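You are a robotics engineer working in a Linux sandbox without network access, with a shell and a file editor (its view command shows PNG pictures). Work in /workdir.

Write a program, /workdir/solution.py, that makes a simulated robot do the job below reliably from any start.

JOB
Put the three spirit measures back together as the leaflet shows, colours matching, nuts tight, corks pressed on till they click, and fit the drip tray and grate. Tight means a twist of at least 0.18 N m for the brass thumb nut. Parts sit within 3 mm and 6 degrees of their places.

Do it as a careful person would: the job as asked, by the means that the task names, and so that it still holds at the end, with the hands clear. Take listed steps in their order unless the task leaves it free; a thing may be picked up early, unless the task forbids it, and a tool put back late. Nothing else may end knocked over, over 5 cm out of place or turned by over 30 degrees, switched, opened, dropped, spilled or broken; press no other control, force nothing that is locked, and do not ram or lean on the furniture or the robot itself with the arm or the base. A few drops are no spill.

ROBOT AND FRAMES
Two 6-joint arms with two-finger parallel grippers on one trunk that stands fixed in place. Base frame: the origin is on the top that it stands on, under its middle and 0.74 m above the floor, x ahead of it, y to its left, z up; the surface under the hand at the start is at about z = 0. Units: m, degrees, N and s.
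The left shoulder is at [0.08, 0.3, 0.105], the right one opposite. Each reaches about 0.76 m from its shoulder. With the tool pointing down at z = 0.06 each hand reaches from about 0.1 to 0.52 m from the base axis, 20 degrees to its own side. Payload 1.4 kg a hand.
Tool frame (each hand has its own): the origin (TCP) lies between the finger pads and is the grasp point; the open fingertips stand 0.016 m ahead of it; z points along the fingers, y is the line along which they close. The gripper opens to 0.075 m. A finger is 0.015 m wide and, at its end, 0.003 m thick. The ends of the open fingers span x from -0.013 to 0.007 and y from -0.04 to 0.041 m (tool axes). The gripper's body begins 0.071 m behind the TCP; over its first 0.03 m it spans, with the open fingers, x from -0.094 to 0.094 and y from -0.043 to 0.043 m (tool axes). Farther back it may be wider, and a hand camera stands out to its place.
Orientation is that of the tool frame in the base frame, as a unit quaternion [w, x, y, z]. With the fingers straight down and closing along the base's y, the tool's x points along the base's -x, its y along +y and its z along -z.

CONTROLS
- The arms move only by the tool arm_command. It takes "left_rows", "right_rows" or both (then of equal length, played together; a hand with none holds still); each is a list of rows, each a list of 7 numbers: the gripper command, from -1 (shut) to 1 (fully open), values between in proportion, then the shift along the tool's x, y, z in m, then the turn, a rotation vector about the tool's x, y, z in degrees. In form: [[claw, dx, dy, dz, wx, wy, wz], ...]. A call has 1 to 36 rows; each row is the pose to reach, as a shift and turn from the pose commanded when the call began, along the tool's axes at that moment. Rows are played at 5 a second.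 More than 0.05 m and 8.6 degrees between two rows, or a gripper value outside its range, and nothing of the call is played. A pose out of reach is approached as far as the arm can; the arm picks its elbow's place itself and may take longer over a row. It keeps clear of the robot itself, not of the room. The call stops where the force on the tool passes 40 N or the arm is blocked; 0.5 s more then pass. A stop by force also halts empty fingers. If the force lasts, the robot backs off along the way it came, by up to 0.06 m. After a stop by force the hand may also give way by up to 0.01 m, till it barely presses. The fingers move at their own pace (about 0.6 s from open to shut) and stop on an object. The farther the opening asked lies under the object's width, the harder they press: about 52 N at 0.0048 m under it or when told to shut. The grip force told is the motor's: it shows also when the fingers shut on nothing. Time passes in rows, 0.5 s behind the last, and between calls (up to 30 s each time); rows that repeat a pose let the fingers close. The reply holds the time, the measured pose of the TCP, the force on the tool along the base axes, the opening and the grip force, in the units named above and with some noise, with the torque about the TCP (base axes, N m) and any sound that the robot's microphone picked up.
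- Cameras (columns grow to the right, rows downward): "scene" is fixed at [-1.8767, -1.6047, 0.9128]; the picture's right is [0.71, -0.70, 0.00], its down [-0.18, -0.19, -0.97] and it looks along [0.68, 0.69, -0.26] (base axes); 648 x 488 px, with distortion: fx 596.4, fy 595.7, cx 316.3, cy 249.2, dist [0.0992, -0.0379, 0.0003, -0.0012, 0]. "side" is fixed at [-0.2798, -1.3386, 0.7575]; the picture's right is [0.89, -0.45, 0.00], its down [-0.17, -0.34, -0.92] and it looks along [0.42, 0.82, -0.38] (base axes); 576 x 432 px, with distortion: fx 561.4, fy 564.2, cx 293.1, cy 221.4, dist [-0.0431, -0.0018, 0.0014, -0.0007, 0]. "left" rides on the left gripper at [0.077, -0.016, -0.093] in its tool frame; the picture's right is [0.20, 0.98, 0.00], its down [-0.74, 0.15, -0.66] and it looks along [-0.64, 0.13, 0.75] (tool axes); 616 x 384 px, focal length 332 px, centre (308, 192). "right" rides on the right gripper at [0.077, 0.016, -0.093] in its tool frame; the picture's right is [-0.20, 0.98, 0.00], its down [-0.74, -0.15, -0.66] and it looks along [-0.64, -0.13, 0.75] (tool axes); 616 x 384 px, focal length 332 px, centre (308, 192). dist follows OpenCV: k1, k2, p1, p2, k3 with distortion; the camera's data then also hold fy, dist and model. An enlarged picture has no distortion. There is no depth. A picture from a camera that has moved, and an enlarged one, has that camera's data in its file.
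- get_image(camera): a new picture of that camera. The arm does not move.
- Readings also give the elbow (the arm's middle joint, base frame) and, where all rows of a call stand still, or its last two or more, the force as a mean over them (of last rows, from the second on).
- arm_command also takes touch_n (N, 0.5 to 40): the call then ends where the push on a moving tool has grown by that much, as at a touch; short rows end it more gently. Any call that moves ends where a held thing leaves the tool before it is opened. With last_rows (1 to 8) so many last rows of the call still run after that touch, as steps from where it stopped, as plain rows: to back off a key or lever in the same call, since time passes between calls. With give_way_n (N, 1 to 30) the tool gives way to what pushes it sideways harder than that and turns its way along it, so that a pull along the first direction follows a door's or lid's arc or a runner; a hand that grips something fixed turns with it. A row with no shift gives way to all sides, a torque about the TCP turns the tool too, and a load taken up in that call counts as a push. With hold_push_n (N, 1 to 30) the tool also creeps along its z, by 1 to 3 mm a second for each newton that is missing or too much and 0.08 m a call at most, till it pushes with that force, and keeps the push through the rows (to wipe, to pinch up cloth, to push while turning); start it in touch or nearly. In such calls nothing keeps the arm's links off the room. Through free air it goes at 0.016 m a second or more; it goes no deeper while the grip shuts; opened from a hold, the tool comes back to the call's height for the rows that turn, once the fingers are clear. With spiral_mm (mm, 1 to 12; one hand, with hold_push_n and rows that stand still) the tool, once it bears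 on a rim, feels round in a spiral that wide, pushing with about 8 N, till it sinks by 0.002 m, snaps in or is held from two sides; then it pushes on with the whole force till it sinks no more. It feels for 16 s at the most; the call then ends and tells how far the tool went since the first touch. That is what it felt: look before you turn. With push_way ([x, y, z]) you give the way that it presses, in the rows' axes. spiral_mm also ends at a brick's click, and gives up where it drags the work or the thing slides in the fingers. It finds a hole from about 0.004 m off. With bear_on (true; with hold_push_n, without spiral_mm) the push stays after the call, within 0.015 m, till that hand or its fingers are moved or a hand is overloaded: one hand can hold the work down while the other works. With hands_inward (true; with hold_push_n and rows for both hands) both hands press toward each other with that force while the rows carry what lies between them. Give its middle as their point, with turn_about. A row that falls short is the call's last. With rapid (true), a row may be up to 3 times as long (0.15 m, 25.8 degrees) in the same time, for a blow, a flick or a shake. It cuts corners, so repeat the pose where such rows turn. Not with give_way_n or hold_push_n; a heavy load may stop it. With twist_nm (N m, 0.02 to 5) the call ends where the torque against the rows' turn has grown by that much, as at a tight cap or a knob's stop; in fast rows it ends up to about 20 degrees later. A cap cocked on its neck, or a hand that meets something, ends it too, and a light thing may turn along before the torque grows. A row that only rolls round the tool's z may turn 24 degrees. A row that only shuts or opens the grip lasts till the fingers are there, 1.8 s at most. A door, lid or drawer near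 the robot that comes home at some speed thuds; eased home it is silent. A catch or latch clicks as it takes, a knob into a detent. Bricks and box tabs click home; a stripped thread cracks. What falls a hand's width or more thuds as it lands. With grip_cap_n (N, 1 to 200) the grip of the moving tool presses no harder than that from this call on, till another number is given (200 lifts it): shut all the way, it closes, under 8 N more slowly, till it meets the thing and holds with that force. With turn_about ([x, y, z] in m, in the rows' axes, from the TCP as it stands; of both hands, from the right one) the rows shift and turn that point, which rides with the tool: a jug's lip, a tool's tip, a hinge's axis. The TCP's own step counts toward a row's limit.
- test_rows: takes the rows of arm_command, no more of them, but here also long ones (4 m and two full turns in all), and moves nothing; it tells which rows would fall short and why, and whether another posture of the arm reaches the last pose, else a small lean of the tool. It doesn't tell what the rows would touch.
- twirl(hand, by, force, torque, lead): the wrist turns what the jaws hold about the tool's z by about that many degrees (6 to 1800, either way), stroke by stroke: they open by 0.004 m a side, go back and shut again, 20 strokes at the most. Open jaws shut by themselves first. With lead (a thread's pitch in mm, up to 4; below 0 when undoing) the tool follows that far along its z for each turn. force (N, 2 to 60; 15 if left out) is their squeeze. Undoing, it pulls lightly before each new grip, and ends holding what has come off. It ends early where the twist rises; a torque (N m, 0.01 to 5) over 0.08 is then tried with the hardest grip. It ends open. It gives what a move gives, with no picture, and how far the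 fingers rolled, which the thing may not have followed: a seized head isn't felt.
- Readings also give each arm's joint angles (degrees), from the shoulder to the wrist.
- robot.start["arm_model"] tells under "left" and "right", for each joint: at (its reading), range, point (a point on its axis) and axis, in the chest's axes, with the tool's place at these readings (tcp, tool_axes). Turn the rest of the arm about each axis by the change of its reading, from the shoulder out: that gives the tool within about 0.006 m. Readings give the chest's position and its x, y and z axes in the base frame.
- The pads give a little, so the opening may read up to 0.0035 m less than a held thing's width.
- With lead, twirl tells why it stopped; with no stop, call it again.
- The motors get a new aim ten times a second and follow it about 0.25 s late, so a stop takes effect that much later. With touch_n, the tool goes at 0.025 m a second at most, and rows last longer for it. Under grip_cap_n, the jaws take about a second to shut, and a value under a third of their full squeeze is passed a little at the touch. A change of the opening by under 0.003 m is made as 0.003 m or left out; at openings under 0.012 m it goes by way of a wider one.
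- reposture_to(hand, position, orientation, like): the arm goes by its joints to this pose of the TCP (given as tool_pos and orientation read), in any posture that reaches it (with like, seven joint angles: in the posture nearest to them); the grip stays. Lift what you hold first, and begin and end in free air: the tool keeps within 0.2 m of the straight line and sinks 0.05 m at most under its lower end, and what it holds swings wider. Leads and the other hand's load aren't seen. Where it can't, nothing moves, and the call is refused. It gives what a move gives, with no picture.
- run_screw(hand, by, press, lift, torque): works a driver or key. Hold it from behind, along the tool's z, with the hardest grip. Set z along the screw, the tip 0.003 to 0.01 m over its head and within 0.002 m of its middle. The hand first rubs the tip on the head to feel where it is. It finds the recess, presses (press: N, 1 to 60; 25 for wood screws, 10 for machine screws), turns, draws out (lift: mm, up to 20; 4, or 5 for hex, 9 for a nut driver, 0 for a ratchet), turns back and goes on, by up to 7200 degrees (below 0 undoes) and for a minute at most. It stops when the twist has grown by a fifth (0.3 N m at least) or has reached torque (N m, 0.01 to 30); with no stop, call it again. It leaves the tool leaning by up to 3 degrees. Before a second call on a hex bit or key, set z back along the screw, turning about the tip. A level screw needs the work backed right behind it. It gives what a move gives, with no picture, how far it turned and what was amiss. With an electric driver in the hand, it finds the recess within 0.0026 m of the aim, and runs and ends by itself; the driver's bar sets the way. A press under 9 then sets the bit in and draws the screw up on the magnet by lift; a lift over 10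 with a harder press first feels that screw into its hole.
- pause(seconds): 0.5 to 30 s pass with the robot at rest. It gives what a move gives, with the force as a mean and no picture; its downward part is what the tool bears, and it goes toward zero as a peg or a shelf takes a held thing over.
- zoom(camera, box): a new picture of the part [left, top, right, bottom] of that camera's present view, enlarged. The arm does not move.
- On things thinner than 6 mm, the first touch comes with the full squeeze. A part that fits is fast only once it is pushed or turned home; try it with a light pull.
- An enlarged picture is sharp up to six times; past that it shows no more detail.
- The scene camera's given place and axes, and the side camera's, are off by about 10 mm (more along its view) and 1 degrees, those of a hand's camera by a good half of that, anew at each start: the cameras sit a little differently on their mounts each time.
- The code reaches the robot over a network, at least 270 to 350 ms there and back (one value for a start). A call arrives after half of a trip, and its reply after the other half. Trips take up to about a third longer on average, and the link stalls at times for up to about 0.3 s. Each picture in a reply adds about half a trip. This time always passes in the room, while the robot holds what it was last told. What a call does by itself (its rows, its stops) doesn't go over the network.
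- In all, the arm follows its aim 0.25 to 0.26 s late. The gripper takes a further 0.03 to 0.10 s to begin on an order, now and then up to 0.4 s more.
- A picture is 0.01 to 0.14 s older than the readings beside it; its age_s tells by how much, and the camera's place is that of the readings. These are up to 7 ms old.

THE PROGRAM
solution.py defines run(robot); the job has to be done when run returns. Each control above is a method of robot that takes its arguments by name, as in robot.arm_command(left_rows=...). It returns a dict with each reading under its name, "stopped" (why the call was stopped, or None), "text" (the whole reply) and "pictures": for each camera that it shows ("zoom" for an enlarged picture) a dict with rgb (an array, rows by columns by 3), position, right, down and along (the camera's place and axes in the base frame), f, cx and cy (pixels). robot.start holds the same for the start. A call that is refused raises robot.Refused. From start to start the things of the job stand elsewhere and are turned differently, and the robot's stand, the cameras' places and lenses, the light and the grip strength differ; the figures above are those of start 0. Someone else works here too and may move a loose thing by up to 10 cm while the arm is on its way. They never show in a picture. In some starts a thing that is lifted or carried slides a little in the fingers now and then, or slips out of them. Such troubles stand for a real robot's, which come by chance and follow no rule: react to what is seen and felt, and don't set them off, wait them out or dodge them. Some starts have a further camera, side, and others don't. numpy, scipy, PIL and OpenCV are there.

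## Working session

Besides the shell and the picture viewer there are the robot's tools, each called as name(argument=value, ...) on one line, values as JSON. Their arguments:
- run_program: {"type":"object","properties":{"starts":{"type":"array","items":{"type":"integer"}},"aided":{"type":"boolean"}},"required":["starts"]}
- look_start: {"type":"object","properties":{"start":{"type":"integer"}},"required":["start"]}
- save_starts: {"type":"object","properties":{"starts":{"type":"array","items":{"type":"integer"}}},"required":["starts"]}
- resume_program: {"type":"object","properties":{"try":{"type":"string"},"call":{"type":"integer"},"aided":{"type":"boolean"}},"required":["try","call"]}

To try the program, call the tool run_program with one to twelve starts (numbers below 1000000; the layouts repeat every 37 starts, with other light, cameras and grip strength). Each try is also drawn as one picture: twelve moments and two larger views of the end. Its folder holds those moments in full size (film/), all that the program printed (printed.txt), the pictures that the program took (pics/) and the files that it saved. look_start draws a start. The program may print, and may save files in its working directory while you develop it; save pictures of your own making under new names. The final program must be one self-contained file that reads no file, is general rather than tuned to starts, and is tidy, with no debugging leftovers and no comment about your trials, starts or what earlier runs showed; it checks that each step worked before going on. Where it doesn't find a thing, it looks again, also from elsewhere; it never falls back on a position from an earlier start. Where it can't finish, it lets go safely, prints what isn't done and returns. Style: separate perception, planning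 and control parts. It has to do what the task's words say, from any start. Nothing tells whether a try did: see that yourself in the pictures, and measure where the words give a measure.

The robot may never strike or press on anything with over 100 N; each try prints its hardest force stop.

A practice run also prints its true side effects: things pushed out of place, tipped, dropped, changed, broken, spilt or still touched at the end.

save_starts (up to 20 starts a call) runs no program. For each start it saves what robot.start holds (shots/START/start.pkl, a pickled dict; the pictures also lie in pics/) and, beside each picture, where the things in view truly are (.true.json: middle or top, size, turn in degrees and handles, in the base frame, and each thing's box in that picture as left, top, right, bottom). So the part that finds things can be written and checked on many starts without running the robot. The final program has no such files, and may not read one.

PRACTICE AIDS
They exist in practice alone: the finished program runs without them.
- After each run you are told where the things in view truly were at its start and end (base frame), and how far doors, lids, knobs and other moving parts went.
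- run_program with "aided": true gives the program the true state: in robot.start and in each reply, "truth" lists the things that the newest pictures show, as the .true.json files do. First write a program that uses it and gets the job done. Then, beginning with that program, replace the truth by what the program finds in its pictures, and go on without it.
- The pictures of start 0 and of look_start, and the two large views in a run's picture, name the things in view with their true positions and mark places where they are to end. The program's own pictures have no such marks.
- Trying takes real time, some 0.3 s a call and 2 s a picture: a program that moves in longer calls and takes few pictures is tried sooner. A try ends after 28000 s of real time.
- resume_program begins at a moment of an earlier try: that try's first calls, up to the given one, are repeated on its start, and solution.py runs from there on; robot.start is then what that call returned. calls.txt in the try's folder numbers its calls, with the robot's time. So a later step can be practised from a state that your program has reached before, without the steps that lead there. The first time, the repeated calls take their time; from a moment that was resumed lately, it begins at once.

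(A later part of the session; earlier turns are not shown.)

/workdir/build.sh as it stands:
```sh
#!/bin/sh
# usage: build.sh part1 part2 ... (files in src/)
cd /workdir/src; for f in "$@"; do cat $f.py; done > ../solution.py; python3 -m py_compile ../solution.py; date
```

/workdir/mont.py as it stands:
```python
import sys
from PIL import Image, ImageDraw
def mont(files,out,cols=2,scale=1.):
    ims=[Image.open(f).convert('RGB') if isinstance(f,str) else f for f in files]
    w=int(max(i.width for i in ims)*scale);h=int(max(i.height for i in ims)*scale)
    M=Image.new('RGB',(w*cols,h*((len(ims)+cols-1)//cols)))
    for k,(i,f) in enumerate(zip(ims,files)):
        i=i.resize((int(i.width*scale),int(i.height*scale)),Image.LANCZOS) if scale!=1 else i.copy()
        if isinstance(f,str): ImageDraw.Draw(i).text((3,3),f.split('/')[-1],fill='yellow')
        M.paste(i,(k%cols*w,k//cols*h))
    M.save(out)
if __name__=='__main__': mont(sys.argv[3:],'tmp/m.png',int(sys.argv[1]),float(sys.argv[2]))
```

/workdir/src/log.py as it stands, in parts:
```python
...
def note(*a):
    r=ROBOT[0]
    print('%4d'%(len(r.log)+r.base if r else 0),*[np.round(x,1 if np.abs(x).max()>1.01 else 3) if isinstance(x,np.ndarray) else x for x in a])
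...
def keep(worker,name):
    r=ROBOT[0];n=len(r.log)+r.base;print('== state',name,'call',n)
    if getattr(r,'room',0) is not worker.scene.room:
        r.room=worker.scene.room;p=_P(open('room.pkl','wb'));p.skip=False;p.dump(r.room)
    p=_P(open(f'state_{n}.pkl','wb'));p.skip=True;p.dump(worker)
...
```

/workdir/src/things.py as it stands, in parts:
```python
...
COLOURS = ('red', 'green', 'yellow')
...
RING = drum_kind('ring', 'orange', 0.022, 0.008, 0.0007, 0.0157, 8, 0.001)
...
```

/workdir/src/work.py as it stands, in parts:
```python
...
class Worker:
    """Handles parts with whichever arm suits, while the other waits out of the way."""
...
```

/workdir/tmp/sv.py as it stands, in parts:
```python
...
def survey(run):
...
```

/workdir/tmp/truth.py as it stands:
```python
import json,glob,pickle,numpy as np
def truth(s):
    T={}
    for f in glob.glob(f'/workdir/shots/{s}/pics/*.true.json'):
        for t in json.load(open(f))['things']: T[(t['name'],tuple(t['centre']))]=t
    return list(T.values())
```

```bash
cd /workdir; cat src/work.py src/log.py; cat devlib.py
```

```text
# ---------------------------------------------------------------- control: the job

PARKED = (-40, -35, 5, 84, 0, 0)
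SURVEY = [(yaw, -25, -3, 84, 40, 105) for yaw in (-20, 10, 40, 80, -55, -95, -135)]
REAR_SURVEY = [(yaw, -25, -3, 84, -40, -105) for yaw in (-100, -142)] + [(115, -32, 0, 84, 40, 105), (125, -40, 12, 84, -20, -80)]
HELD = np.array([0.003, 0.0007, 0.003, 0.015, 0.08, 0.03])      # how far a part may sit from where it was (tool axes)
NEEDED = {**dict.fromkeys((RING, FLOAT, NUT, CORK), 3), **dict.fromkeys((*TUBES.values(), *HEADS.values(), TRAY, GRATE), 1)}


def span_for(kind):
    """How much an enlarged picture of such a part shows."""
    return 1.3 * max(kind.height, 2 * kind.half_size[0]) + 0.02 if kind.round else 0.2


class Worker:
    """Handles parts with whichever arm suits, while the other waits out of the way."""

    def __init__(self, robot):
        self.scene = Scene()
        self.arms = {hand: Arm(robot, hand, self.scene.calibration) for hand in HANDS}
        self.views = []

    # -- moving

    def obstacles(self, hand, without=None, bare_rod=None):
        """What is in this hand's way once the other is parked."""
        other = HANDS[hand == 'left']
        return self.scene.obstacles(other, mirrored(other, PARKED), without, bare_rod)

    def park(self, arm):
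        if travel(arm.posture, mirrored(arm.hand, PARKED)) > 0.03:
            arm.go(mirrored(arm.hand, PARKED), self.obstacles(arm.hand))

    def use(self, hand):
        self.park(self.arms[HANDS[hand == 'left']])
        return self.arms[hand]

    def rise(self, arm):
        """From the start, straight up and back, before anything is known about the table."""
        x, y, z = arm.commanded.p
        arm.play([Pose((x - 0.0008 * lean, y, max(z, 0.13 + 0.0046 * lean)), tool_axes(0, np.radians(lean)))
                  for lean in (1, 6, 11, 16, 22, 28, 34, 40)])
        arm.fix_command()
        arm.follow([arm.posture, mirrored(arm.hand, PARKED)])

    # -- looking

    def find_mount(self, arm):
        for posture in SURVEY[:3]:
            arm.follow([arm.posture, mirrored(arm.hand, posture)])
            picture = arm.picture(arm.pose @ (0, 0, 0.005), 0.065)
            picture.camera, picture.blocked[:] = nominal_mount(arm.hand), 0
            mount = fit_mount(arm.hand, [picture])
            if mount:
                self.scene.calibration.mounts[arm.hand] = mount
                return
        raise Trouble(f'the {arm.hand} camera does not make out its fingers')

    def sweep(self, arm, postures):
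        """Wide pictures from the postures that can be reached."""
        pictures = []
        arm.set_opening(0)
        for posture in postures:
            obstacles, posture = self.obstacles(arm.hand), mirrored(arm.hand, posture)
            if obstacles.clearance(arm.hand, posture, arm.balls)[0] > 0.02 or self.scene.room:
                arm.go(posture, obstacles)
                pictures.append(arm.picture())
        return pictures

    def survey(self):
        """Finds the station, where the hands truly are, the loose parts and the room."""
        scene = self.scene
        for arm in self.arms.values():
            self.rise(arm)
        for hand in HANDS:
            self.find_mount(self.use(hand))
            self.views += self.sweep(self.use(hand), SURVEY)
        views = {hand: [view for view in self.views if view.hand == hand] for hand in HANDS}
        found = {hand: find_station(views[hand]) for hand in HANDS}
        nearer, farther = sorted(HANDS, key=lambda hand: -found[hand][0])
        if found[nearer][0] < 0.45:
            raise Trouble('the station is nowhere to be seen')
        scene.calibration.place_station(found[nearer][1])
        for hand in (nearer, farther):
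            for view in clearest(views[hand], scene.station @ corners_of(BEAM_LOW, BEAM_HIGH), 2):
                scene.calibration.moved(hand, 0.1)
                scene.correct([view])
                scene.locate_station([view])
        scene.correct(self.views)
        scene.take_in(self.views)
        scene.room = Room(self.views, scene.station, scene.loose)
        for hand in HANDS[::-1]:
            self.calibrate(self.use(hand))

    def calibrate(self, arm):
        """Looks at the station from several sides, to learn how this arm strays from its readings."""
        middle = self.scene.station @ (0, 0, 0.1)
        toward = heading_of(ARM_BASE[arm.hand] - middle)
        arm.set_opening(FULL_OPENING)
        for turn, elevation in ((0.7, 45), (-0.6, 45), (0, 32)):
            obstacles = self.obstacles(arm.hand)
            posture, _ = view_posture(arm.hand, middle, arm.posture, obstacles, arm.balls, 0.3, elevation, toward + turn)
            if posture is not None:
                arm.go(posture, obstacles)
                self.scene.locate_station([arm.picture()])

    def look_at(self, point, seed=0):
        """Brings a camera over the point and updates the parts there. Returns its arm, or None."""
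        options = [(*view_posture(hand, point, arm.posture, self.obstacles(hand), hand_balls(hand, FULL_OPENING), seed=seed), hand)
                   for hand, arm in self.arms.items()]
        posture, _, hand = min(options, key=lambda option: option[1] + 4 * np.linalg.norm(point - ARM_BASE[option[2]]))
        if posture is None:
            return None
        arm = self.use(hand)
        arm.go(posture, self.obstacles(hand), FULL_OPENING)
        self.views.append(arm.picture())
        self.scene.take_in(self.views[-1:])
        return arm

    def inspect(self, part, seed=0):
        """A close look at a spotted part. Returns what is there, or None."""
        scene = self.scene
        arm = self.look_at(part.middle, seed)
        there = [other for other in scene.loose if overlap(part, other) and other.kind in relatives(part.kind)]
        scene.loose = [other for other in scene.loose if other not in there]
        if arm and there:
            span = 0.13 if part.kind in TUBES.values() else span_for(part.kind) + 0.01
            seen = identify(scene.without_station(arm.picture(there[0].middle, span)), there[0])
            note('inspect', part.kind.name, '->', seen.kind.name, seen.middle, seen.pose.R[:, 2], round(seen.trust, 2))
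            if seen.trust > 0.5:
                seen.sure = True
                scene.loose = [other for other in scene.loose if not overlap(seen, other)] + [seen]
                return seen
        return None

    def search(self):
        """Looks farther and farther afield, yielding after each look."""
        scene = self.scene
        for y in (0.06, -0.06):
            yield self.look_at(scene.station @ (0.085, y, 0))
        for postures in (REAR_SURVEY, SURVEY):
            for hand in HANDS:
                views = self.sweep(self.use(hand), postures)
                self.views += views
                scene.take_in(views)
                scene.room = Room(self.views, scene.station, scene.loose)
                yield

    def find(self, kind):
        """A loose part of this kind, freshly seen from near."""
        search = self.search()
        while True:
            spotted = [part for part in self.scene.loose if part.kind is kind]
            spotted = spotted or [part for part in self.scene.loose if part.kind in relatives(kind) and not part.sure]
            if spotted:
                part = self.inspect(max(spotted, key=lambda part: part.trust - 0.5 * np.linalg.norm(part.middle - self.scene.station.p)))
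                if part and part.kind is kind:
                    return part
            elif next(search, False) is False:
                raise Trouble(f'no {kind.name} is to be found')

    def see_held(self, arm, picture=None):
        """Measures how the part sits in the fingers."""
        kind, tool = arm.held.kind, arm.pose
        guess = tool @ arm.held.pose
        picture = picture or arm.picture(guess @ kind.middle, span_for(kind))
        axes = np.kron(np.eye(2), tool.R)
        fit = fit_shape([picture], kind.shape, guess, axes @ np.diag(HELD ** 2) @ axes.T, tool @ (-0.003, 0, 0.009), 0.006)
        x = (tool.inv() @ fit.pose).offset_from(arm.held.pose, np.array((-0.003, 0, 0.009)))
        note('held', kind.name, x[:3] * 1000, np.degrees(x[3:]), round(fit.support, 2), fit.count, 'gap', arm.gap)
        if likeness(picture, kind, fit) < 0.35:
            raise Trouble(f'the {kind.name} does not show in the fingers')
        arm.held = Part(kind, tool.inv() @ fit.pose)

    def sight(self, arm, point):
        """Measures the station, and the held part beside it, near the given point."""
        kind = arm.held.kind
        close = arm.picture((point + arm.pose @ arm.held.middle) / 2, span_for(kind) + 0.02)
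        self.see_held(arm, close)
        pictures = [arm.picture(), close]
        for picture in pictures:
            picture.block(arm.pose @ arm.held.pose @ kind.hull, 0.0005)
        if not self.scene.locate_station(pictures, point):
            raise Trouble('the station does not show beside the hand')

    # -- handling

    def take(self, part, move):
        arm, kind = self.use(move.hand), part.kind
        arm.go(arm.posture_for(backed(part.pose @ move.grasp, STAND_OFF)), self.obstacles(arm.hand), kind.width + FINGER_ROOM)
        seen = fit_part(arm.picture(part.middle, span_for(kind) + 0.01), kind, part.pose, 0.018)
        note('take', kind.name, arm.hand, (seen.middle - part.middle) * 1000, round(seen.trust, 2))
        if seen.trust < 0.45:
            raise Trouble(f'the {kind.name} is no longer there')
        part.pose = seen.at_rest().pose
        tool = part.pose @ move.grasp
        arm.slide(backed(tool, 0.03))
        arm.settle(backed(tool, 0.03), 0.002)
        arm.slide(tool)
        arm.settle(tool)
        arm.set_opening(0, grip_cap_n=kind.squeeze)
        note('gripped', arm.gap, arm.reply[arm.hand + '_grip_force'], arm.pose.offset_from(tool, tool.p)[:3] * 1000)
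        self.scene.loose.remove(part)
        arm.held = Part(kind, arm.pose.inv() @ part.pose)
        arm.slide(arm.pose.raised(LIFT), 0.1)
        self.see_held(arm)

    def tool_for(self, arm, goal):
        """The tool's pose that brings the held part to the goal, with the least turn its symmetries allow."""
        now, kind = arm.pose @ arm.held.pose, arm.held.kind
        if kind.round:
            R = turn_between(now.R[:, 2], goal.R[:, 2]) @ now.R
        else:
            R = max((goal @ kind.symmetries).R, key=lambda R: np.trace(R.T @ now.R))
        return Pose(goal.p, R) @ arm.held.pose.inv()

    def let_go(self, arm, room=0.012):
        arm.set_opening(arm.held.kind.width + room, grip_cap_n=200)
        arm.held = None
        arm.slide(backed(arm.pose, 0.045), 0.1)

    def set_down(self, arm, pose):
        kind, grasp = arm.held.kind, Pose.stack([arm.held.pose.inv()])
        obstacles = self.obstacles(arm.hand)
        tools = tools_for(kind, pose, grasp)[:, 0]
        cost = strain(arm.hand, [tools, backed(tools, 0.045), tools.raised(LIFT)], obstacles, kind.width + 0.012)
        tool = tools[cost.argmin()]
        arm.go(arm.posture_for(tool.raised(LIFT)), obstacles)
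        arm.slide(tool.raised(0.008))
        arm.lower(tool.raised(-0.01))
        self.scene.loose.append(Part(kind, arm.pose @ arm.held.pose).at_rest())
        note('set down', (arm.pose.p - tool.p) * 1000)
        self.let_go(arm)

    def fetch(self, kind, colour):
        """Returns the arm that holds such a part in a way that lets it be fitted."""
        for _ in range(4):
            part = self.find(kind)
            move = plan_move(self.scene, part, colour, self.obstacles)
            if move is None:
                raise Trouble(f'neither hand can get at the {kind.name}')
            note('move', kind.name, move.hand, 'cost', round(move.cost, 2), 'lean', np.degrees(np.arctan2(-move.grasp.R[2, 0], -move.grasp.R[2, 2])).round(), move.relay and move.relay.p)
            self.take(part, move)
            if move.relay is None:
                return self.arms[move.hand]
            self.set_down(self.arms[move.hand], move.relay)
        raise Trouble(f'the {kind.name} cannot be brought into a useful grip')

    def bring(self, arm, colour):
        """Carries the held part to where its way in begins, and measures it against the station."""
        kind, scene = arm.held.kind, self.scene
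        grasp, start = Pose.stack([arm.held.pose.inv()]), way_in(kind, colour)[0]
        cost = fitting_strain(arm.hand, kind, colour, grasp, scene.station, self.obstacles(arm.hand, bare_rod=colour))[:, 0]
        if not np.isfinite(cost.min()):
            raise Trouble(f'the {kind.name} sits too badly in the fingers')
        tool = tools_for(kind, scene.station @ goal_of(kind, colour).shifted(start), grasp)[cost.argmin(), 0]
        arm.go(arm.posture_for(tool), self.obstacles(arm.hand))
        self.sight(arm, scene.station @ ((0, ROD_Y[colour], ROD_TOP[colour]) if kind.round else goal_of(kind).p))

    def aim(self, arm, colour, offset):
        """The tool's pose with the held part at that offset from its place."""
        return self.tool_for(arm, self.scene.station @ goal_of(arm.held.kind, colour).shifted(offset))

    def thread_on(self, arm, colour):
        """Lowers the held part over its rod, as far as it or the hand can go."""
        kind = arm.held.kind
        top = ROD_TOP[colour] - goal_of(kind, colour).p[2]
        over = self.aim(arm, colour, (top + 0.004) * UP)
        arm.slide(over)
        arm.settle(over)
        heights = np.arange(top - 0.05, 0, -0.002) if kind in SLIDES_DOWN else []
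        obstacles, end = self.obstacles(arm.hand, bare_rod=colour), 0.0
        for height in heights:
            tool = self.aim(arm, colour, height * UP)
            if obstacles.clearance(arm.hand, inverse(arm.hand, tool.p, tool.R), hand_balls(arm.hand, kind.width + 0.012))[0] < 0.004:
                end = height + 0.002
                break
        for height in np.linspace(top + 0.004, end + 0.003, 4)[1:]:
            tool = self.aim(arm, colour, height * UP)
            arm.slide(tool)
            note('down', round(height, 3), arm.pose.offset_from(tool, tool.p)[:3] * 1000, arm.reply[arm.hand + '_contact_force'])
        if end:
            arm.settle(tool)
        else:
            tool = self.aim(arm, colour, 0 * UP)
            arm.lower(tool.raised(-0.004))
        note('end', end, arm.pose.offset_from(tool, tool.p)[:3] * 1000, arm.reply[arm.hand + '_contact_force'])

    def check(self, arm, kind, colour):
        """Where the part now sits, as an offset from its place, and how well it showed."""
        scene = self.scene
        picture = arm.picture(scene.station @ goal_of(kind, colour) @ kind.middle, span_for(kind) + 0.04)
        clear = copy.copy(picture)
        clear.blocked = picture.blocked.copy()
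        clear.block(scene.station @ goal_of(kind, colour) @ kind.hull, 0.002)
        scene.locate_station([clear], scene.station @ goal_of(kind, colour).p)
        scene.correct([picture])
        goal = scene.station @ goal_of(kind, colour)
        seen = fit_part(picture, kind, goal, 0.015, [0.002, 0.002, 0.01, 0.1, 0.1, 0.05])
        offset = seen.pose.offset_from(goal, goal.p)
        note('check', kind.name, colour, scene.station.R.T @ offset[:3] * 1000, np.degrees(offset[3:]), round(seen.trust, 2))
        return offset, seen.trust

    def fit(self, kind, colour):
        arm = self.fetch(kind, colour)
        self.bring(arm, colour)
        self.thread_on(arm, colour)
        self.let_go(arm)
        self.check(arm, kind, colour)
        self.scene.fitted.append((kind, colour))


# ---- development only
import pickle
np.set_printoptions(precision=4,suppress=True,linewidth=170)
class Logged:
    def __init__(s,r): s.r=r; s.start=r.start; s.Refused=r.Refused; s.log=[]; s.tag=None; s.truth=r.start.get('truth'); s.base=0; s.room=0
    def save(s): pickle.dump(dict(start={k:v for k,v in s.start.items() if k!='pictures'},log=s.log),open('log.pkl','wb'))
    def __getattr__(s,name):
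        def call(**k):
            try: o=getattr(s.r,name)(**k)
            except s.Refused as e:
                print('REFUSED',name,e); s.log.append(dict(name=name,args=k,tag=s.tag,refused=str(e))); s.save(); raise
            s.log.append(dict(name=name,args=k,tag=s.tag,out={a:b for a,b in o.items() if a!='pictures'},pics={a:{c:d for c,d in b.items() if c!='rgb'} for a,b in o.get('pictures',{}).items()}))
            if o.get('pictures'): s.truth=o.get('truth')
            ex=[l for l in o['text'].split('\n') if not l.startswith(('left_','right_','chest','time','taken','stops so far')) and 'allow a turn' not in l and l.strip()]
            if ex and not o.get('pictures'): print('   #%d'%(len(s.log)+s.base),' | '.join(ex)[:330])
            if len(s.log)%20==0: s.save()
            return o
        return call
ROBOT=[None]
def note(*a):
    r=ROBOT[0]
    print('%4d'%(len(r.log)+r.base if r else 0),*[np.round(x,1 if np.abs(x).max()>1.01 else 3) if isinstance(x,np.ndarray) else x for x in a])
class _P(pickle.Pickler):
    def persistent_id(s,o):
        if isinstance(o,Kind): return ('kind',o.name)
        if isinstance(o,Logged): return ('robot',0)
        if isinstance(o,type) and globals().get(o.__name__) is o and o.__name__!='Rotation': return ('class',o.__name__)
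        if isinstance(o,Picture): return ('pic',0)
        if isinstance(o,Room): return ('room',0) if s.skip else None
class _U(pickle.Unpickler):
    def persistent_load(s,k):
        if k[0]=='kind': return [x for x in NEEDED if x.name==k[1]][0]
        if k[0]=='room': return _U(open(s.folder+'/room.pkl','rb')).load()
        return ROBOT[0] if k[0]=='robot' else globals()[k[1]] if k[0]=='class' else None
def keep(worker,name):
    r=ROBOT[0];n=len(r.log)+r.base;print('== state',name,'call',n)
    if getattr(r,'room',0) is not worker.scene.room:
        r.room=worker.scene.room;p=_P(open('room.pkl','wb'));p.skip=False;p.dump(r.room)
    p=_P(open(f'state_{n}.pkl','wb'));p.skip=True;p.dump(worker)
def restore(folder,n):
    u=_U(open(f'/workdir/runs/{folder}/state_{n}.pkl','rb'));u.folder='/workdir/runs/'+folder;w=u.load();w.views=[];r=ROBOT[0];r.base=n
    if r and not r.start.get('pictures',{}).get('left'): r.start=dict(r.start,pictures={h:dict(rgb=np.zeros((384,616,3)),f=331.5,cx=308,cy=192) for h in HANDS})
    return w
_run=run
def run(robot):
    r=ROBOT[0]=Logged(robot)
    try: _run(r)
    finally: r.save()
import json,pickle,glob,sys,os
import numpy as np
from PIL import Image
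from mont import mont
np.set_printoptions(precision=4,suppress=True,linewidth=170)
def loadpic(path):
    path=path[:-4] if path.endswith('.png') else path
    d=json.load(open(path+'.json')); d['rgb']=np.array(Image.open(path+'.png').convert('RGB')); return d
def ortho(M):
    U,_,V=np.linalg.svd(M); return U@V
def overlay(pic,items,k=1):
    import cv2
    im=np.clip((pic.rgb/255.)**.7*255,0,255).astype(np.uint8); im=cv2.resize(im,None,fx=k,fy=k,interpolation=cv2.INTER_CUBIC)
    im[cv2.resize(pic.blocked,im.shape[1::-1],interpolation=cv2.INTER_NEAREST)>0,2]+=25
    for n,(shape,pose) in enumerate(items):
        idx,pts,px,nr=pic.view_of(shape,pose)
        for u,v in (px+.5)*k-.5: im[max(0,int(round(v))):int(round(v))+1+(k>1),max(0,int(round(u))):int(round(u))+1+(k>1)]=[(255,0,255),(0,255,255),(255,255,0)][n%3]
    return Image.fromarray(im)
def loadlog(run):
    L=pickle.load(open(run+'/log.pkl','rb'))
    for e in L:
        for k,p in e['pics'].items(): p['file']=f"{run}/c{e['n']:04d}.png"
    return L
def picdata(e):
    p=dict(list(e['pics'].values())[0]); p['rgb']=np.array(Image.open(p['file']).convert('RGB')); return p
def load2(run):
    "log written by src/log.py; entries get n (1-based) and their picture's file"
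    D=pickle.load(open(run+'/log.pkl','rb'));F=sorted((f for f in glob.glob(run+'/pics/*.png') if not os.path.basename(f).startswith('000_')),key=lambda f:int(os.path.basename(f).split('_')[0]))
    last=D['start']
    for n,e in enumerate(D['log']):
        e['n']=n+1
        for k,p in e.get('pics',{}).items(): p['file']=F.pop(0)
        if 'left_tool_pos' in e.get('out',{}): last=e['out']
        e['last']=last
    return D['log']
def gam(a,g=.7): return Image.fromarray(((np.asarray(a)/255.)**g*255).astype(np.uint8))
def show(run,ns,cols=3,scale=1,g=.7):
    from PIL import ImageDraw
    L=load2(run);ims=[]
    for n in ns:
        im=gam(picdata(L[n-1])['rgb'],g);ImageDraw.Draw(im).text((3,3),f"{n} {L[n-1]['tag']}",fill='yellow');ims.append(im)
    mont(ims,'/workdir/tmp/m.png',cols,scale)
def libs(names='head geom coll track things calib find scene plan arm work'):
    ns={'note':lambda *a:None}
    for f in names.split(): exec(compile(open(f'/workdir/src/{f}.py').read(),f'/workdir/src/{f}.py','exec'),ns)
    return ns
```

```bash
cd /workdir; cat > src/e5.py <<'EOF'


def run(robot):
    import traceback
    w = Worker(robot)
    w.survey()
    for p in w.scene.loose: note('loose', p.kind.name, p.middle, round(p.trust, 2))
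    keep(w, 'survey')
    try:
        for colour in COLOURS:
            w.fit(RING, colour); keep(w, 'ring ' + colour)
    except Trouble:
        traceback.print_exc()
EOF
./build.sh head geom coll track things calib find scene plan arm work e5 log
```

```text
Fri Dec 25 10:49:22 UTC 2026
```

run_program(starts=[0], aided=true)

```text
start 0: the program ran to its end; ended at 261 s after 146 calls; force stops 0; side effects: none; picture: runs/012_start0/film.png
truly, at the start (base frame, m): orange seal ring middle [0.464, -0.259, 0.004], turned 13.0 degrees; blue float middle [0.318, 0.267, 0.009], turned 101.0 degrees; red-banded sight tube middle [0.137, -0.072, 0.028], turned 174.0 degrees; red measure head middle [0.365, -0.374, 0.01], turned -139.0 degrees; orange seal ring middle [0.479, -0.179, 0.004], turned 2.0 degrees; blue float middle [0.245, 0.231, 0.009], turned 172.0 degrees; green-banded sight tube middle [0.517, -0.114, 0.035], turned 93.0 degrees; green measure head middle [0.166, -0.251, 0.01], turned -82.0 degrees; orange seal ring middle [0.247, 0.303, 0.004], turned 6.0 degrees; blue float middle [0.435, 0.158, 0.009], turned 101.0 degrees; yellow-banded sight tube middle [0.312, 0.049, 0.045], turned 178.0 degrees; yellow measure head middle [0.18, -0.139, 0.01], turned -108.0 degrees; black drip tray middle [0.569, 0.113, 0.009], turned 59.0 degrees; steel drip grate middle [0.473, -0.464, 0.013], turned -106.0 degrees; brass thumb nut middle [0.159, -0.384, 0.006], turned -69.0 degrees; bottle cork middle [0.365, 0.036, 0.012], turned 90.0 degrees
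truly, at the end (base frame, m): orange seal ring middle [0.346, -0.149, 0.09], turned -7.0 degrees; blue float middle [0.318, 0.267, 0.009], turned 101.0 degrees; red-banded sight tube middle [0.137, -0.072, 0.028], turned 174.0 degrees; red measure head middle [0.365, -0.374, 0.01], turned -139.0 degrees; orange seal ring middle [0.345, -0.065, 0.082], turned -47.0 degrees; blue float middle [0.245, 0.231, 0.009], turned 172.0 degrees; green-banded sight tube middle [0.517, -0.114, 0.035], turned 93.0 degrees; green measure head middle [0.166, -0.251, 0.01], turned -82.0 degrees; orange seal ring middle [0.345, -0.235, 0.082], turned -55.0 degrees; blue float middle [0.435, 0.158, 0.009], turned 101.0 degrees; yellow-banded sight tube middle [0.312, 0.049, 0.045], turned 178.0 degrees; yellow measure head middle [0.18, -0.139, 0.01], turned -108.0 degrees; black drip tray middle [0.569, 0.113, 0.009], turned 59.0 degrees; steel drip grate middle [0.473, -0.464, 0.013], turned -106.0 degrees; brass thumb nut middle [0.159, -0.384, 0.006], turned -69.0 degrees; bottle cork middle [0.365, 0.036, 0.012], turned 90.0 degrees
[ 0.471 -0.178 -0.007] [0. 0. 1.] 0.71
  60 move ring right cost 0.68 lean 35.0 None
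  63 take ring right [-1.6  3.1  2.2] 0.66
  71 gripped 0.0432 5.5 [2.8 1.  0.1]
  73 held ring [ 0.7 -1.5 -0.7] [-0.24   0.578  0.131] 0.52 306 gap 0.0432
  75 held ring [-0.231 -0.512  0.225] [ 0.057 -0.182 -0.335] 0.59 302 gap 0.0432
  76 station right doubt [2.5 2.8 4.5] shift [ 1.8  1.4 -1.8 -0.2  0.1 -0.1] 0.75 227
  83 down 0.082 [ 0.5 -0.8  3. ] [0.2, 0.8, 1.8]
  84 down 0.049 [-1.7  0.6 -0.2] [1.6, -0.4, 2.0]
  85 down 0.016 [ 0.8 -1.4 -0.1] [0.1, 0.1, 1.2]
  87 end 0.013299999999999963 [ 0.109  0.055 -0.629] [-1.2, -0.9, 0.5]
  90 station right doubt [2.1 2.3 2.5] shift [-0.084 -0.089  0.527  0.109  0.199 -0.349] 0.73 266
  90 check ring red [-0.991 -0.106  0.983] [0.187 0.462 0.   ] 0.59
== state ring red call 90
  94 inspect ring -> ring [ 0.457 -0.26  -0.001] [0. 0. 1.] 0.69
  94 move ring right cost 0.5 lean 30.0 None
  97 take ring right [-1.5  2.6  2.5] 0.64
 101 gripped 0.0435 7.6 [1.7 1.  0.2]
 103 held ring [-0.584 -0.328  0.894] [-0.022  0.24   0.011] 0.59 328 gap 0.0435
 105 held ring [ 0.463  0.034 -0.748] [-0.01   0.167  0.03 ] 0.59 319 gap 0.0435
 106 station right doubt [2.  2.  2.3] shift [ 1.5  1.   4.6  0.4 -0.7 -0.2] 0.61 396
 110 down 0.096 [-1.5  0.   1. ] [2.5, 0.0, 1.7]
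 111 down 0.063 [1.1 0.4 0.4] [1.0, 0.8, 1.6]
 112 down 0.03 [-0.472  0.826  0.462] [-0.4, -0.2, 2.4]
 113 end 0.02729999999999995 [-0.177  0.047  0.481] [-1.1, -0.5, -0.4]
 116 station right doubt [2.2 2.1 2.2] shift [-0.2 -1.1 -1.5 -0.1  0.4 -0.5] 0.75 649
 116 check ring green [0.2 0.7 6.8] [-2.1  2.3 -0. ] 0.27
== state ring green call 116
 120 inspect ring -> ring [0.235 0.307 0.   ] [0. 0. 1.] 0.76
 120 move ring right cost 1.12 lean 40.0 None
 124 take ring right [-0.5 -2.5 -3.6] 0.64
 127 gripped 0.0432 9.3 [ 0.495 -0.287  0.221]
 129 held ring [ 0.722 -0.392  0.556] [-0.254  0.652  0.87 ] 0.56 311 gap 0.0432
 131 held ring [ 0.493  0.118 -0.802] [ 0.05   0.05  -0.158] 0.48 301 gap 0.0432
 132 station right doubt [1.9 1.8 2.3] shift [ 2.5 -0.4  0.2  0.  -0.3 -0.3] 0.56 236
 136 down 0.112 [-1.1  0.3  1.8] [2.0, -0.7, 1.5]
 137 down 0.074 [ 1.1 -0.5  0.4] [0.9, 0.7, 1.8]
 138 down 0.036 [0.9 1.2 5.8] [0.0, -0.6, 4.0]
 143 end 0.033299999999999955 [0.6 0.9 3. ] [-7.7, -1.9, 9.4]
 146 station right doubt [2.2 2.  2.4] shift [-0.135 -0.39   0.305  0.007  0.019 -0.174] 0.54 432
 146 check ring yellow [-0.7  0.1  1.2] [0.253 0.179 0.   ] 0.59
== state ring yellow call 146
```

```bash
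cd /workdir; head -60 runs/012_start0/printed.txt
```

```text
  41 station right doubt [27.2 27.5 13. ] shift [ 2.  12.8  8.1  0.2 -2.   0.2] 0.73 1152
  41 station right doubt [3.  3.6 2.2] shift [ 0.6  4.3  0.3  0.3  0.  -0. ] 0.76 502
  41 station left doubt [24.7 21.2 26. ] shift [  6.5 -14.3  24.3  -3.1  -0.5   0.6] 0.73 1258
  41 station left doubt [3.1 2.8 3. ] shift [-0.6  3.6 -3.1  0.3  0.1 -0. ] 0.76 517
  44 station right doubt [3.6 3.  3.7] shift [-5.2  4.6 -4.8 -0.4  0.6  0.8] 0.77 1162
  46 station right doubt [2.8 2.6 4.1] shift [ 1.8 -0.3 -1.3  0.1  0.7 -0.2] 0.7 1078
  48 station right doubt [2.6 2.2 2.7] shift [ 3.1 -1.2  2.8 -0.1 -0.3 -0.5] 0.75 1124
  52 station left doubt [4.  4.3 9.1] shift [-3.1 -5.1  7.1 -1.2 -0.1  0.2] 0.78 1094
  54 station left doubt [3.4 2.2 4.2] shift [-1.2  0.8 -3.6  0.   0.1  0.1] 0.76 1047
  56 station left doubt [3.  2.1 3.5] shift [-2.7 -1.9  0.9  0.2  0.1 -0.3] 0.71 1146
  56 loose grate [ 0.463 -0.468  0.011] 0.88
  56 loose tray [0.566 0.114 0.   ] 0.86
  56 loose ring [0.239 0.31  0.004] 0.79
  56 loose red head [ 0.357 -0.379  0.01 ] 0.77
  56 loose green head [ 0.158 -0.254  0.01 ] 0.77
  56 loose float [0.239 0.234 0.009] 0.77
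  56 loose float [0.31  0.274 0.009] 0.76
  56 loose yellow head [ 0.172 -0.14   0.01 ] 0.76
  56 loose nut [0.113 0.567 0.006] 0.75
  56 loose nut [0.113 0.648 0.006] 0.75
  56 loose ring [ 0.472 -0.182  0.004] 0.74
  56 loose ring [ 0.455 -0.264  0.004] 0.74
  56 loose float [0.429 0.16  0.009] 0.73
  56 loose nut [ 0.235 -0.441  0.006] 0.7
  56 loose nut [ 0.147 -0.386  0.006] 0.69
  56 loose cork [ 0.214 -0.387  0.011] 0.68
  56 loose nut [ 0.089 -0.469  0.006] 0.66
  56 loose cork [0.359 0.035 0.011] 0.62
  56 loose cork [ 0.308 -0.444  0.011] 0.61
  56 loose green tube [ 0.508 -0.12   0.033] 0.47
  56 loose red tube [ 0.131 -0.075  0.027] 0.43
  56 loose yellow tube [0.306 0.048 0.04 ] 0.43
  56 loose yellow tube [0.314 0.084 0.043] 0.35
  56 loose yellow tube [0.019 0.496 0.044] 0.19
  56 loose green tube [ 0.141 -0.283  0.035] 0.17
  56 loose green tube [0.541 0.514 0.031] 0.13
== state survey call 56
  60 inspect ring -> ring [ 0.471 -0.178 -0.007] [0. 0. 1.] 0.71
  60 move ring right cost 0.68 lean 35.0 None
  63 take ring right [-1.6  3.1  2.2] 0.66
  71 gripped 0.0432 5.5 [2.8 1.  0.1]
  73 held ring [ 0.7 -1.5 -0.7] [-0.24   0.578  0.131] 0.52 306 gap 0.0432
  75 held ring [-0.231 -0.512  0.225] [ 0.057 -0.182 -0.335] 0.59 302 gap 0.0432
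  76 station right doubt [2.5 2.8 4.5] shift [ 1.8  1.4 -1.8 -0.2  0.1 -0.1] 0.75 227
  83 down 0.082 [ 0.5 -0.8  3. ] [0.2, 0.8, 1.8]
  84 down 0.049 [-1.7  0.6 -0.2] [1.6, -0.4, 2.0]
  85 down 0.016 [ 0.8 -1.4 -0.1] [0.1, 0.1, 1.2]
  87 end 0.013299999999999963 [ 0.109  0.055 -0.629] [-1.2, -0.9, 0.5]
  90 station right doubt [2.1 2.3 2.5] shift [-0.084 -0.089  0.527  0.109  0.199 -0.349] 0.73 266
  90 check ring red [-0.991 -0.106  0.983] [0.187 0.462 0.   ] 0.59
== state ring red call 90
  94 inspect ring -> ring [ 0.457 -0.26  -0.001] [0. 0. 1.] 0.69
  94 move ring right cost 0.5 lean 30.0 None
  97 take ring right [-1.5  2.6  2.5] 0.64
 101 gripped 0.0435 7.6 [1.7 1.  0.2]
 103 held ring [-0.584 -0.328  0.894] [-0.022  0.24   0.011] 0.59 328 gap 0.0435
 105 held ring [ 0.463  0.034 -0.748] [-0.01   0.167  0.03 ] 0.59 319 gap 0.0435
 106 station right doubt [2.  2.  2.3] shift [ 1.5  1.   4.6  0.4 -0.7 -0.2] 0.61 396
 110 down 0.096 [-1.5  0.   1. ] [2.5, 0.0, 1.7]
 111 down 0.063 [1.1 0.4 0.4] [1.0, 0.8, 1.6]
```

View /workdir/runs/012_start0/film.png

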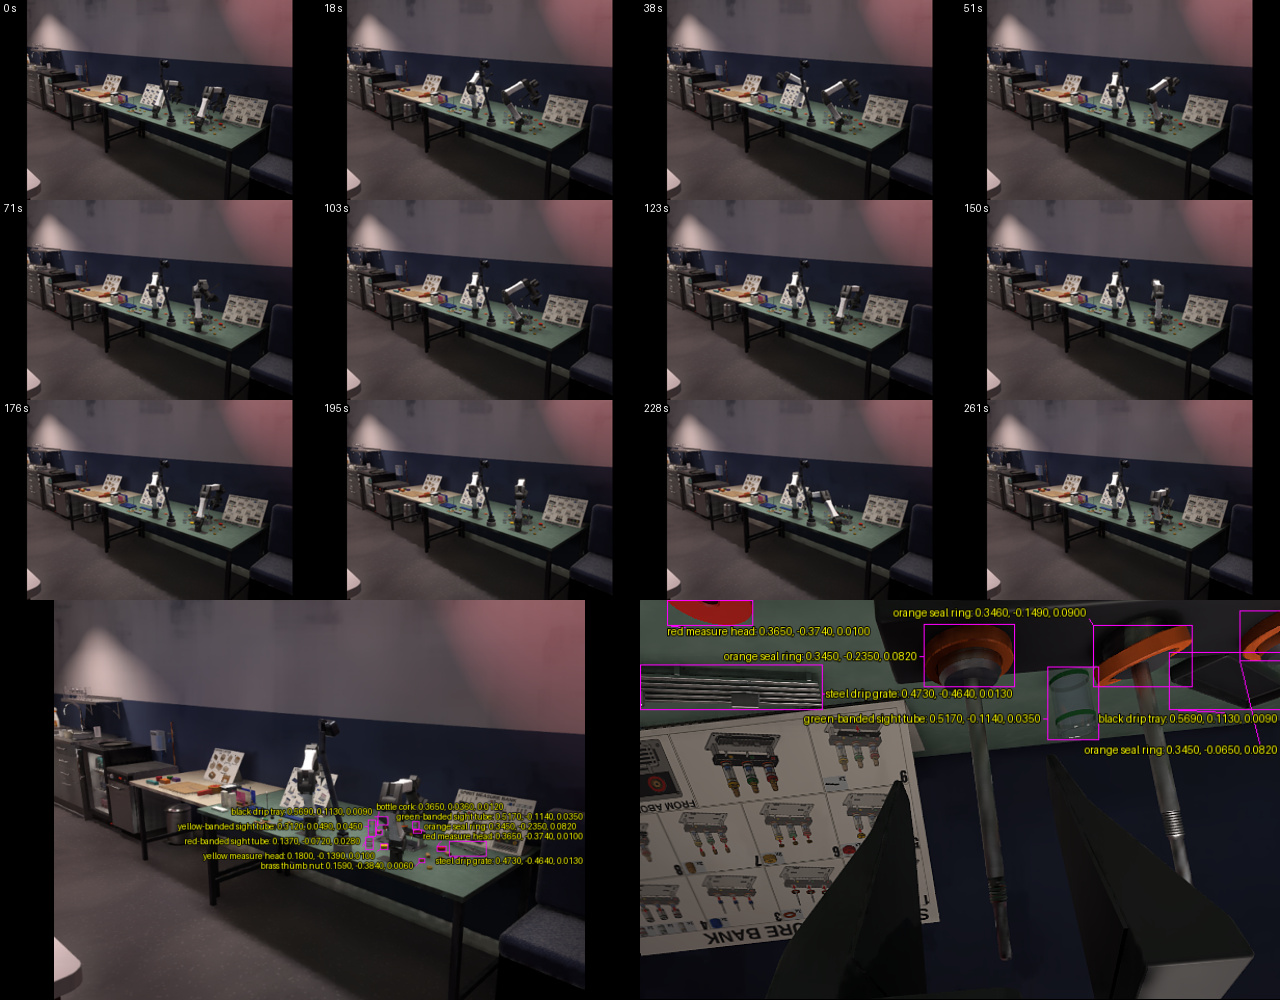

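```bash
cd /workdir; cat tmp/a.py; cat tmp/sv.py
```

```text
from sv import *
import time
for run in RUNS:
    cal,P=survey(run);S=Scene();S.calibration=cal
    F={h:find_station([p for p in P if p.hand==h]) for h in HANDS};h0=max(F,key=lambda h:F[h][0]);cal.place_station(F[h0][1])
    for h in sorted(HANDS,key=lambda h:h!=h0):
        for p in clearest([p for p in P if p.hand==h],cal.station@base_shape().rows[::20,:3],2):
            cal.moved(h,.1);S.correct([p]);S.locate_station([p])
    S.correct(P);S.take_in(P);S.room=Room(P,cal.station,S.loose)
    S.loose=[p for p in S.loose if p.trust>.23]
    W=Worker.__new__(Worker);W.scene=S;out=[];t0=time.time()
    for kind,c in [(k,c) for k in (RING,FLOAT,TUBES,HEADS,NUT,CORK) for c in COLOURS]+[(TRAY,None),(GRATE,None)]:
        kind=kind[c] if isinstance(kind,dict) else kind
        ps=sorted([p for p in S.loose if p.kind is kind],key=lambda p:np.linalg.norm(p.middle-S.station.p))
        if ps:
            m=plan_move(S,ps[0],c,W.obstacles);S.loose.remove(ps[0])
            out.append(kind.name.split()[-1]+(':NONE%s'%ps[0].middle[:2].round(2) if m is None else ':%s%.1f/%d%s'%(m.hand[0],m.cost,round(np.degrees(np.arctan2(-m.grasp.R[2,0],-m.grasp.R[2,2]))),'R' if m.relay else '')))
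        S.fitted.append((kind,c))
    print(run[-7:],'%.0fs'%(time.time()-t0),' '.join(out))
import sys;sys.path.insert(0,'/workdir');sys.path.insert(0,'/workdir/tmp')
from devlib import *
globals().update(libs(os.environ.get('LIBS','head geom coll track things calib find scene plan arm work')))
from truth import truth
RUNS=[f'runs/011_start{s}' for s in (0,38,39,40,41,42,44,46)]
def survey(run):
    L=load2(run);cal=Calibration();P=[]
    class R: start=dict(L[0]['last'],pictures={h:loadpic(run+f'/pics/000_{h}.png') for h in HANDS})
    arms={h:Arm(R,h,cal) for h in HANDS}
    for e in L:
        if e.get('pics'):
            h=e['args']['camera'];a=arms[h];a.reply=e['last']
            if e['tag']=='mount': cal.mounts[h]=fit_mount(h,[Picture(picdata(e),nominal_mount(h))])
            elif e['tag']=='survey': P.append(a.framed(picdata(e)))
    return cal,P
def layout(run): return int(run.split('start')[1])%37
if __name__=='__main__':
    I=[]
    gx,gy=np.meshgrid(np.arange(.8,-.3,-.0025),np.arange(.9,-.9,-.0025),indexing='ij');G=np.stack([gx,gy,0*gx],-1)
    for run in RUNS[:6]:
        cal,P=survey(run);out=np.zeros(gx.shape+(3,),np.uint8);best=np.full(gx.shape,9.)
        for p in P:
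            px=p.project(G);ok=p.shows(px);d=np.linalg.norm(G-p.camera.p,axis=-1);ok&=d<best
            out[ok]=p.sample(p.rgb,px)[ok];best[ok]=d[ok]
        I.append(gam(out))
    mont(I,'tmp/m.png',3,.9)
```

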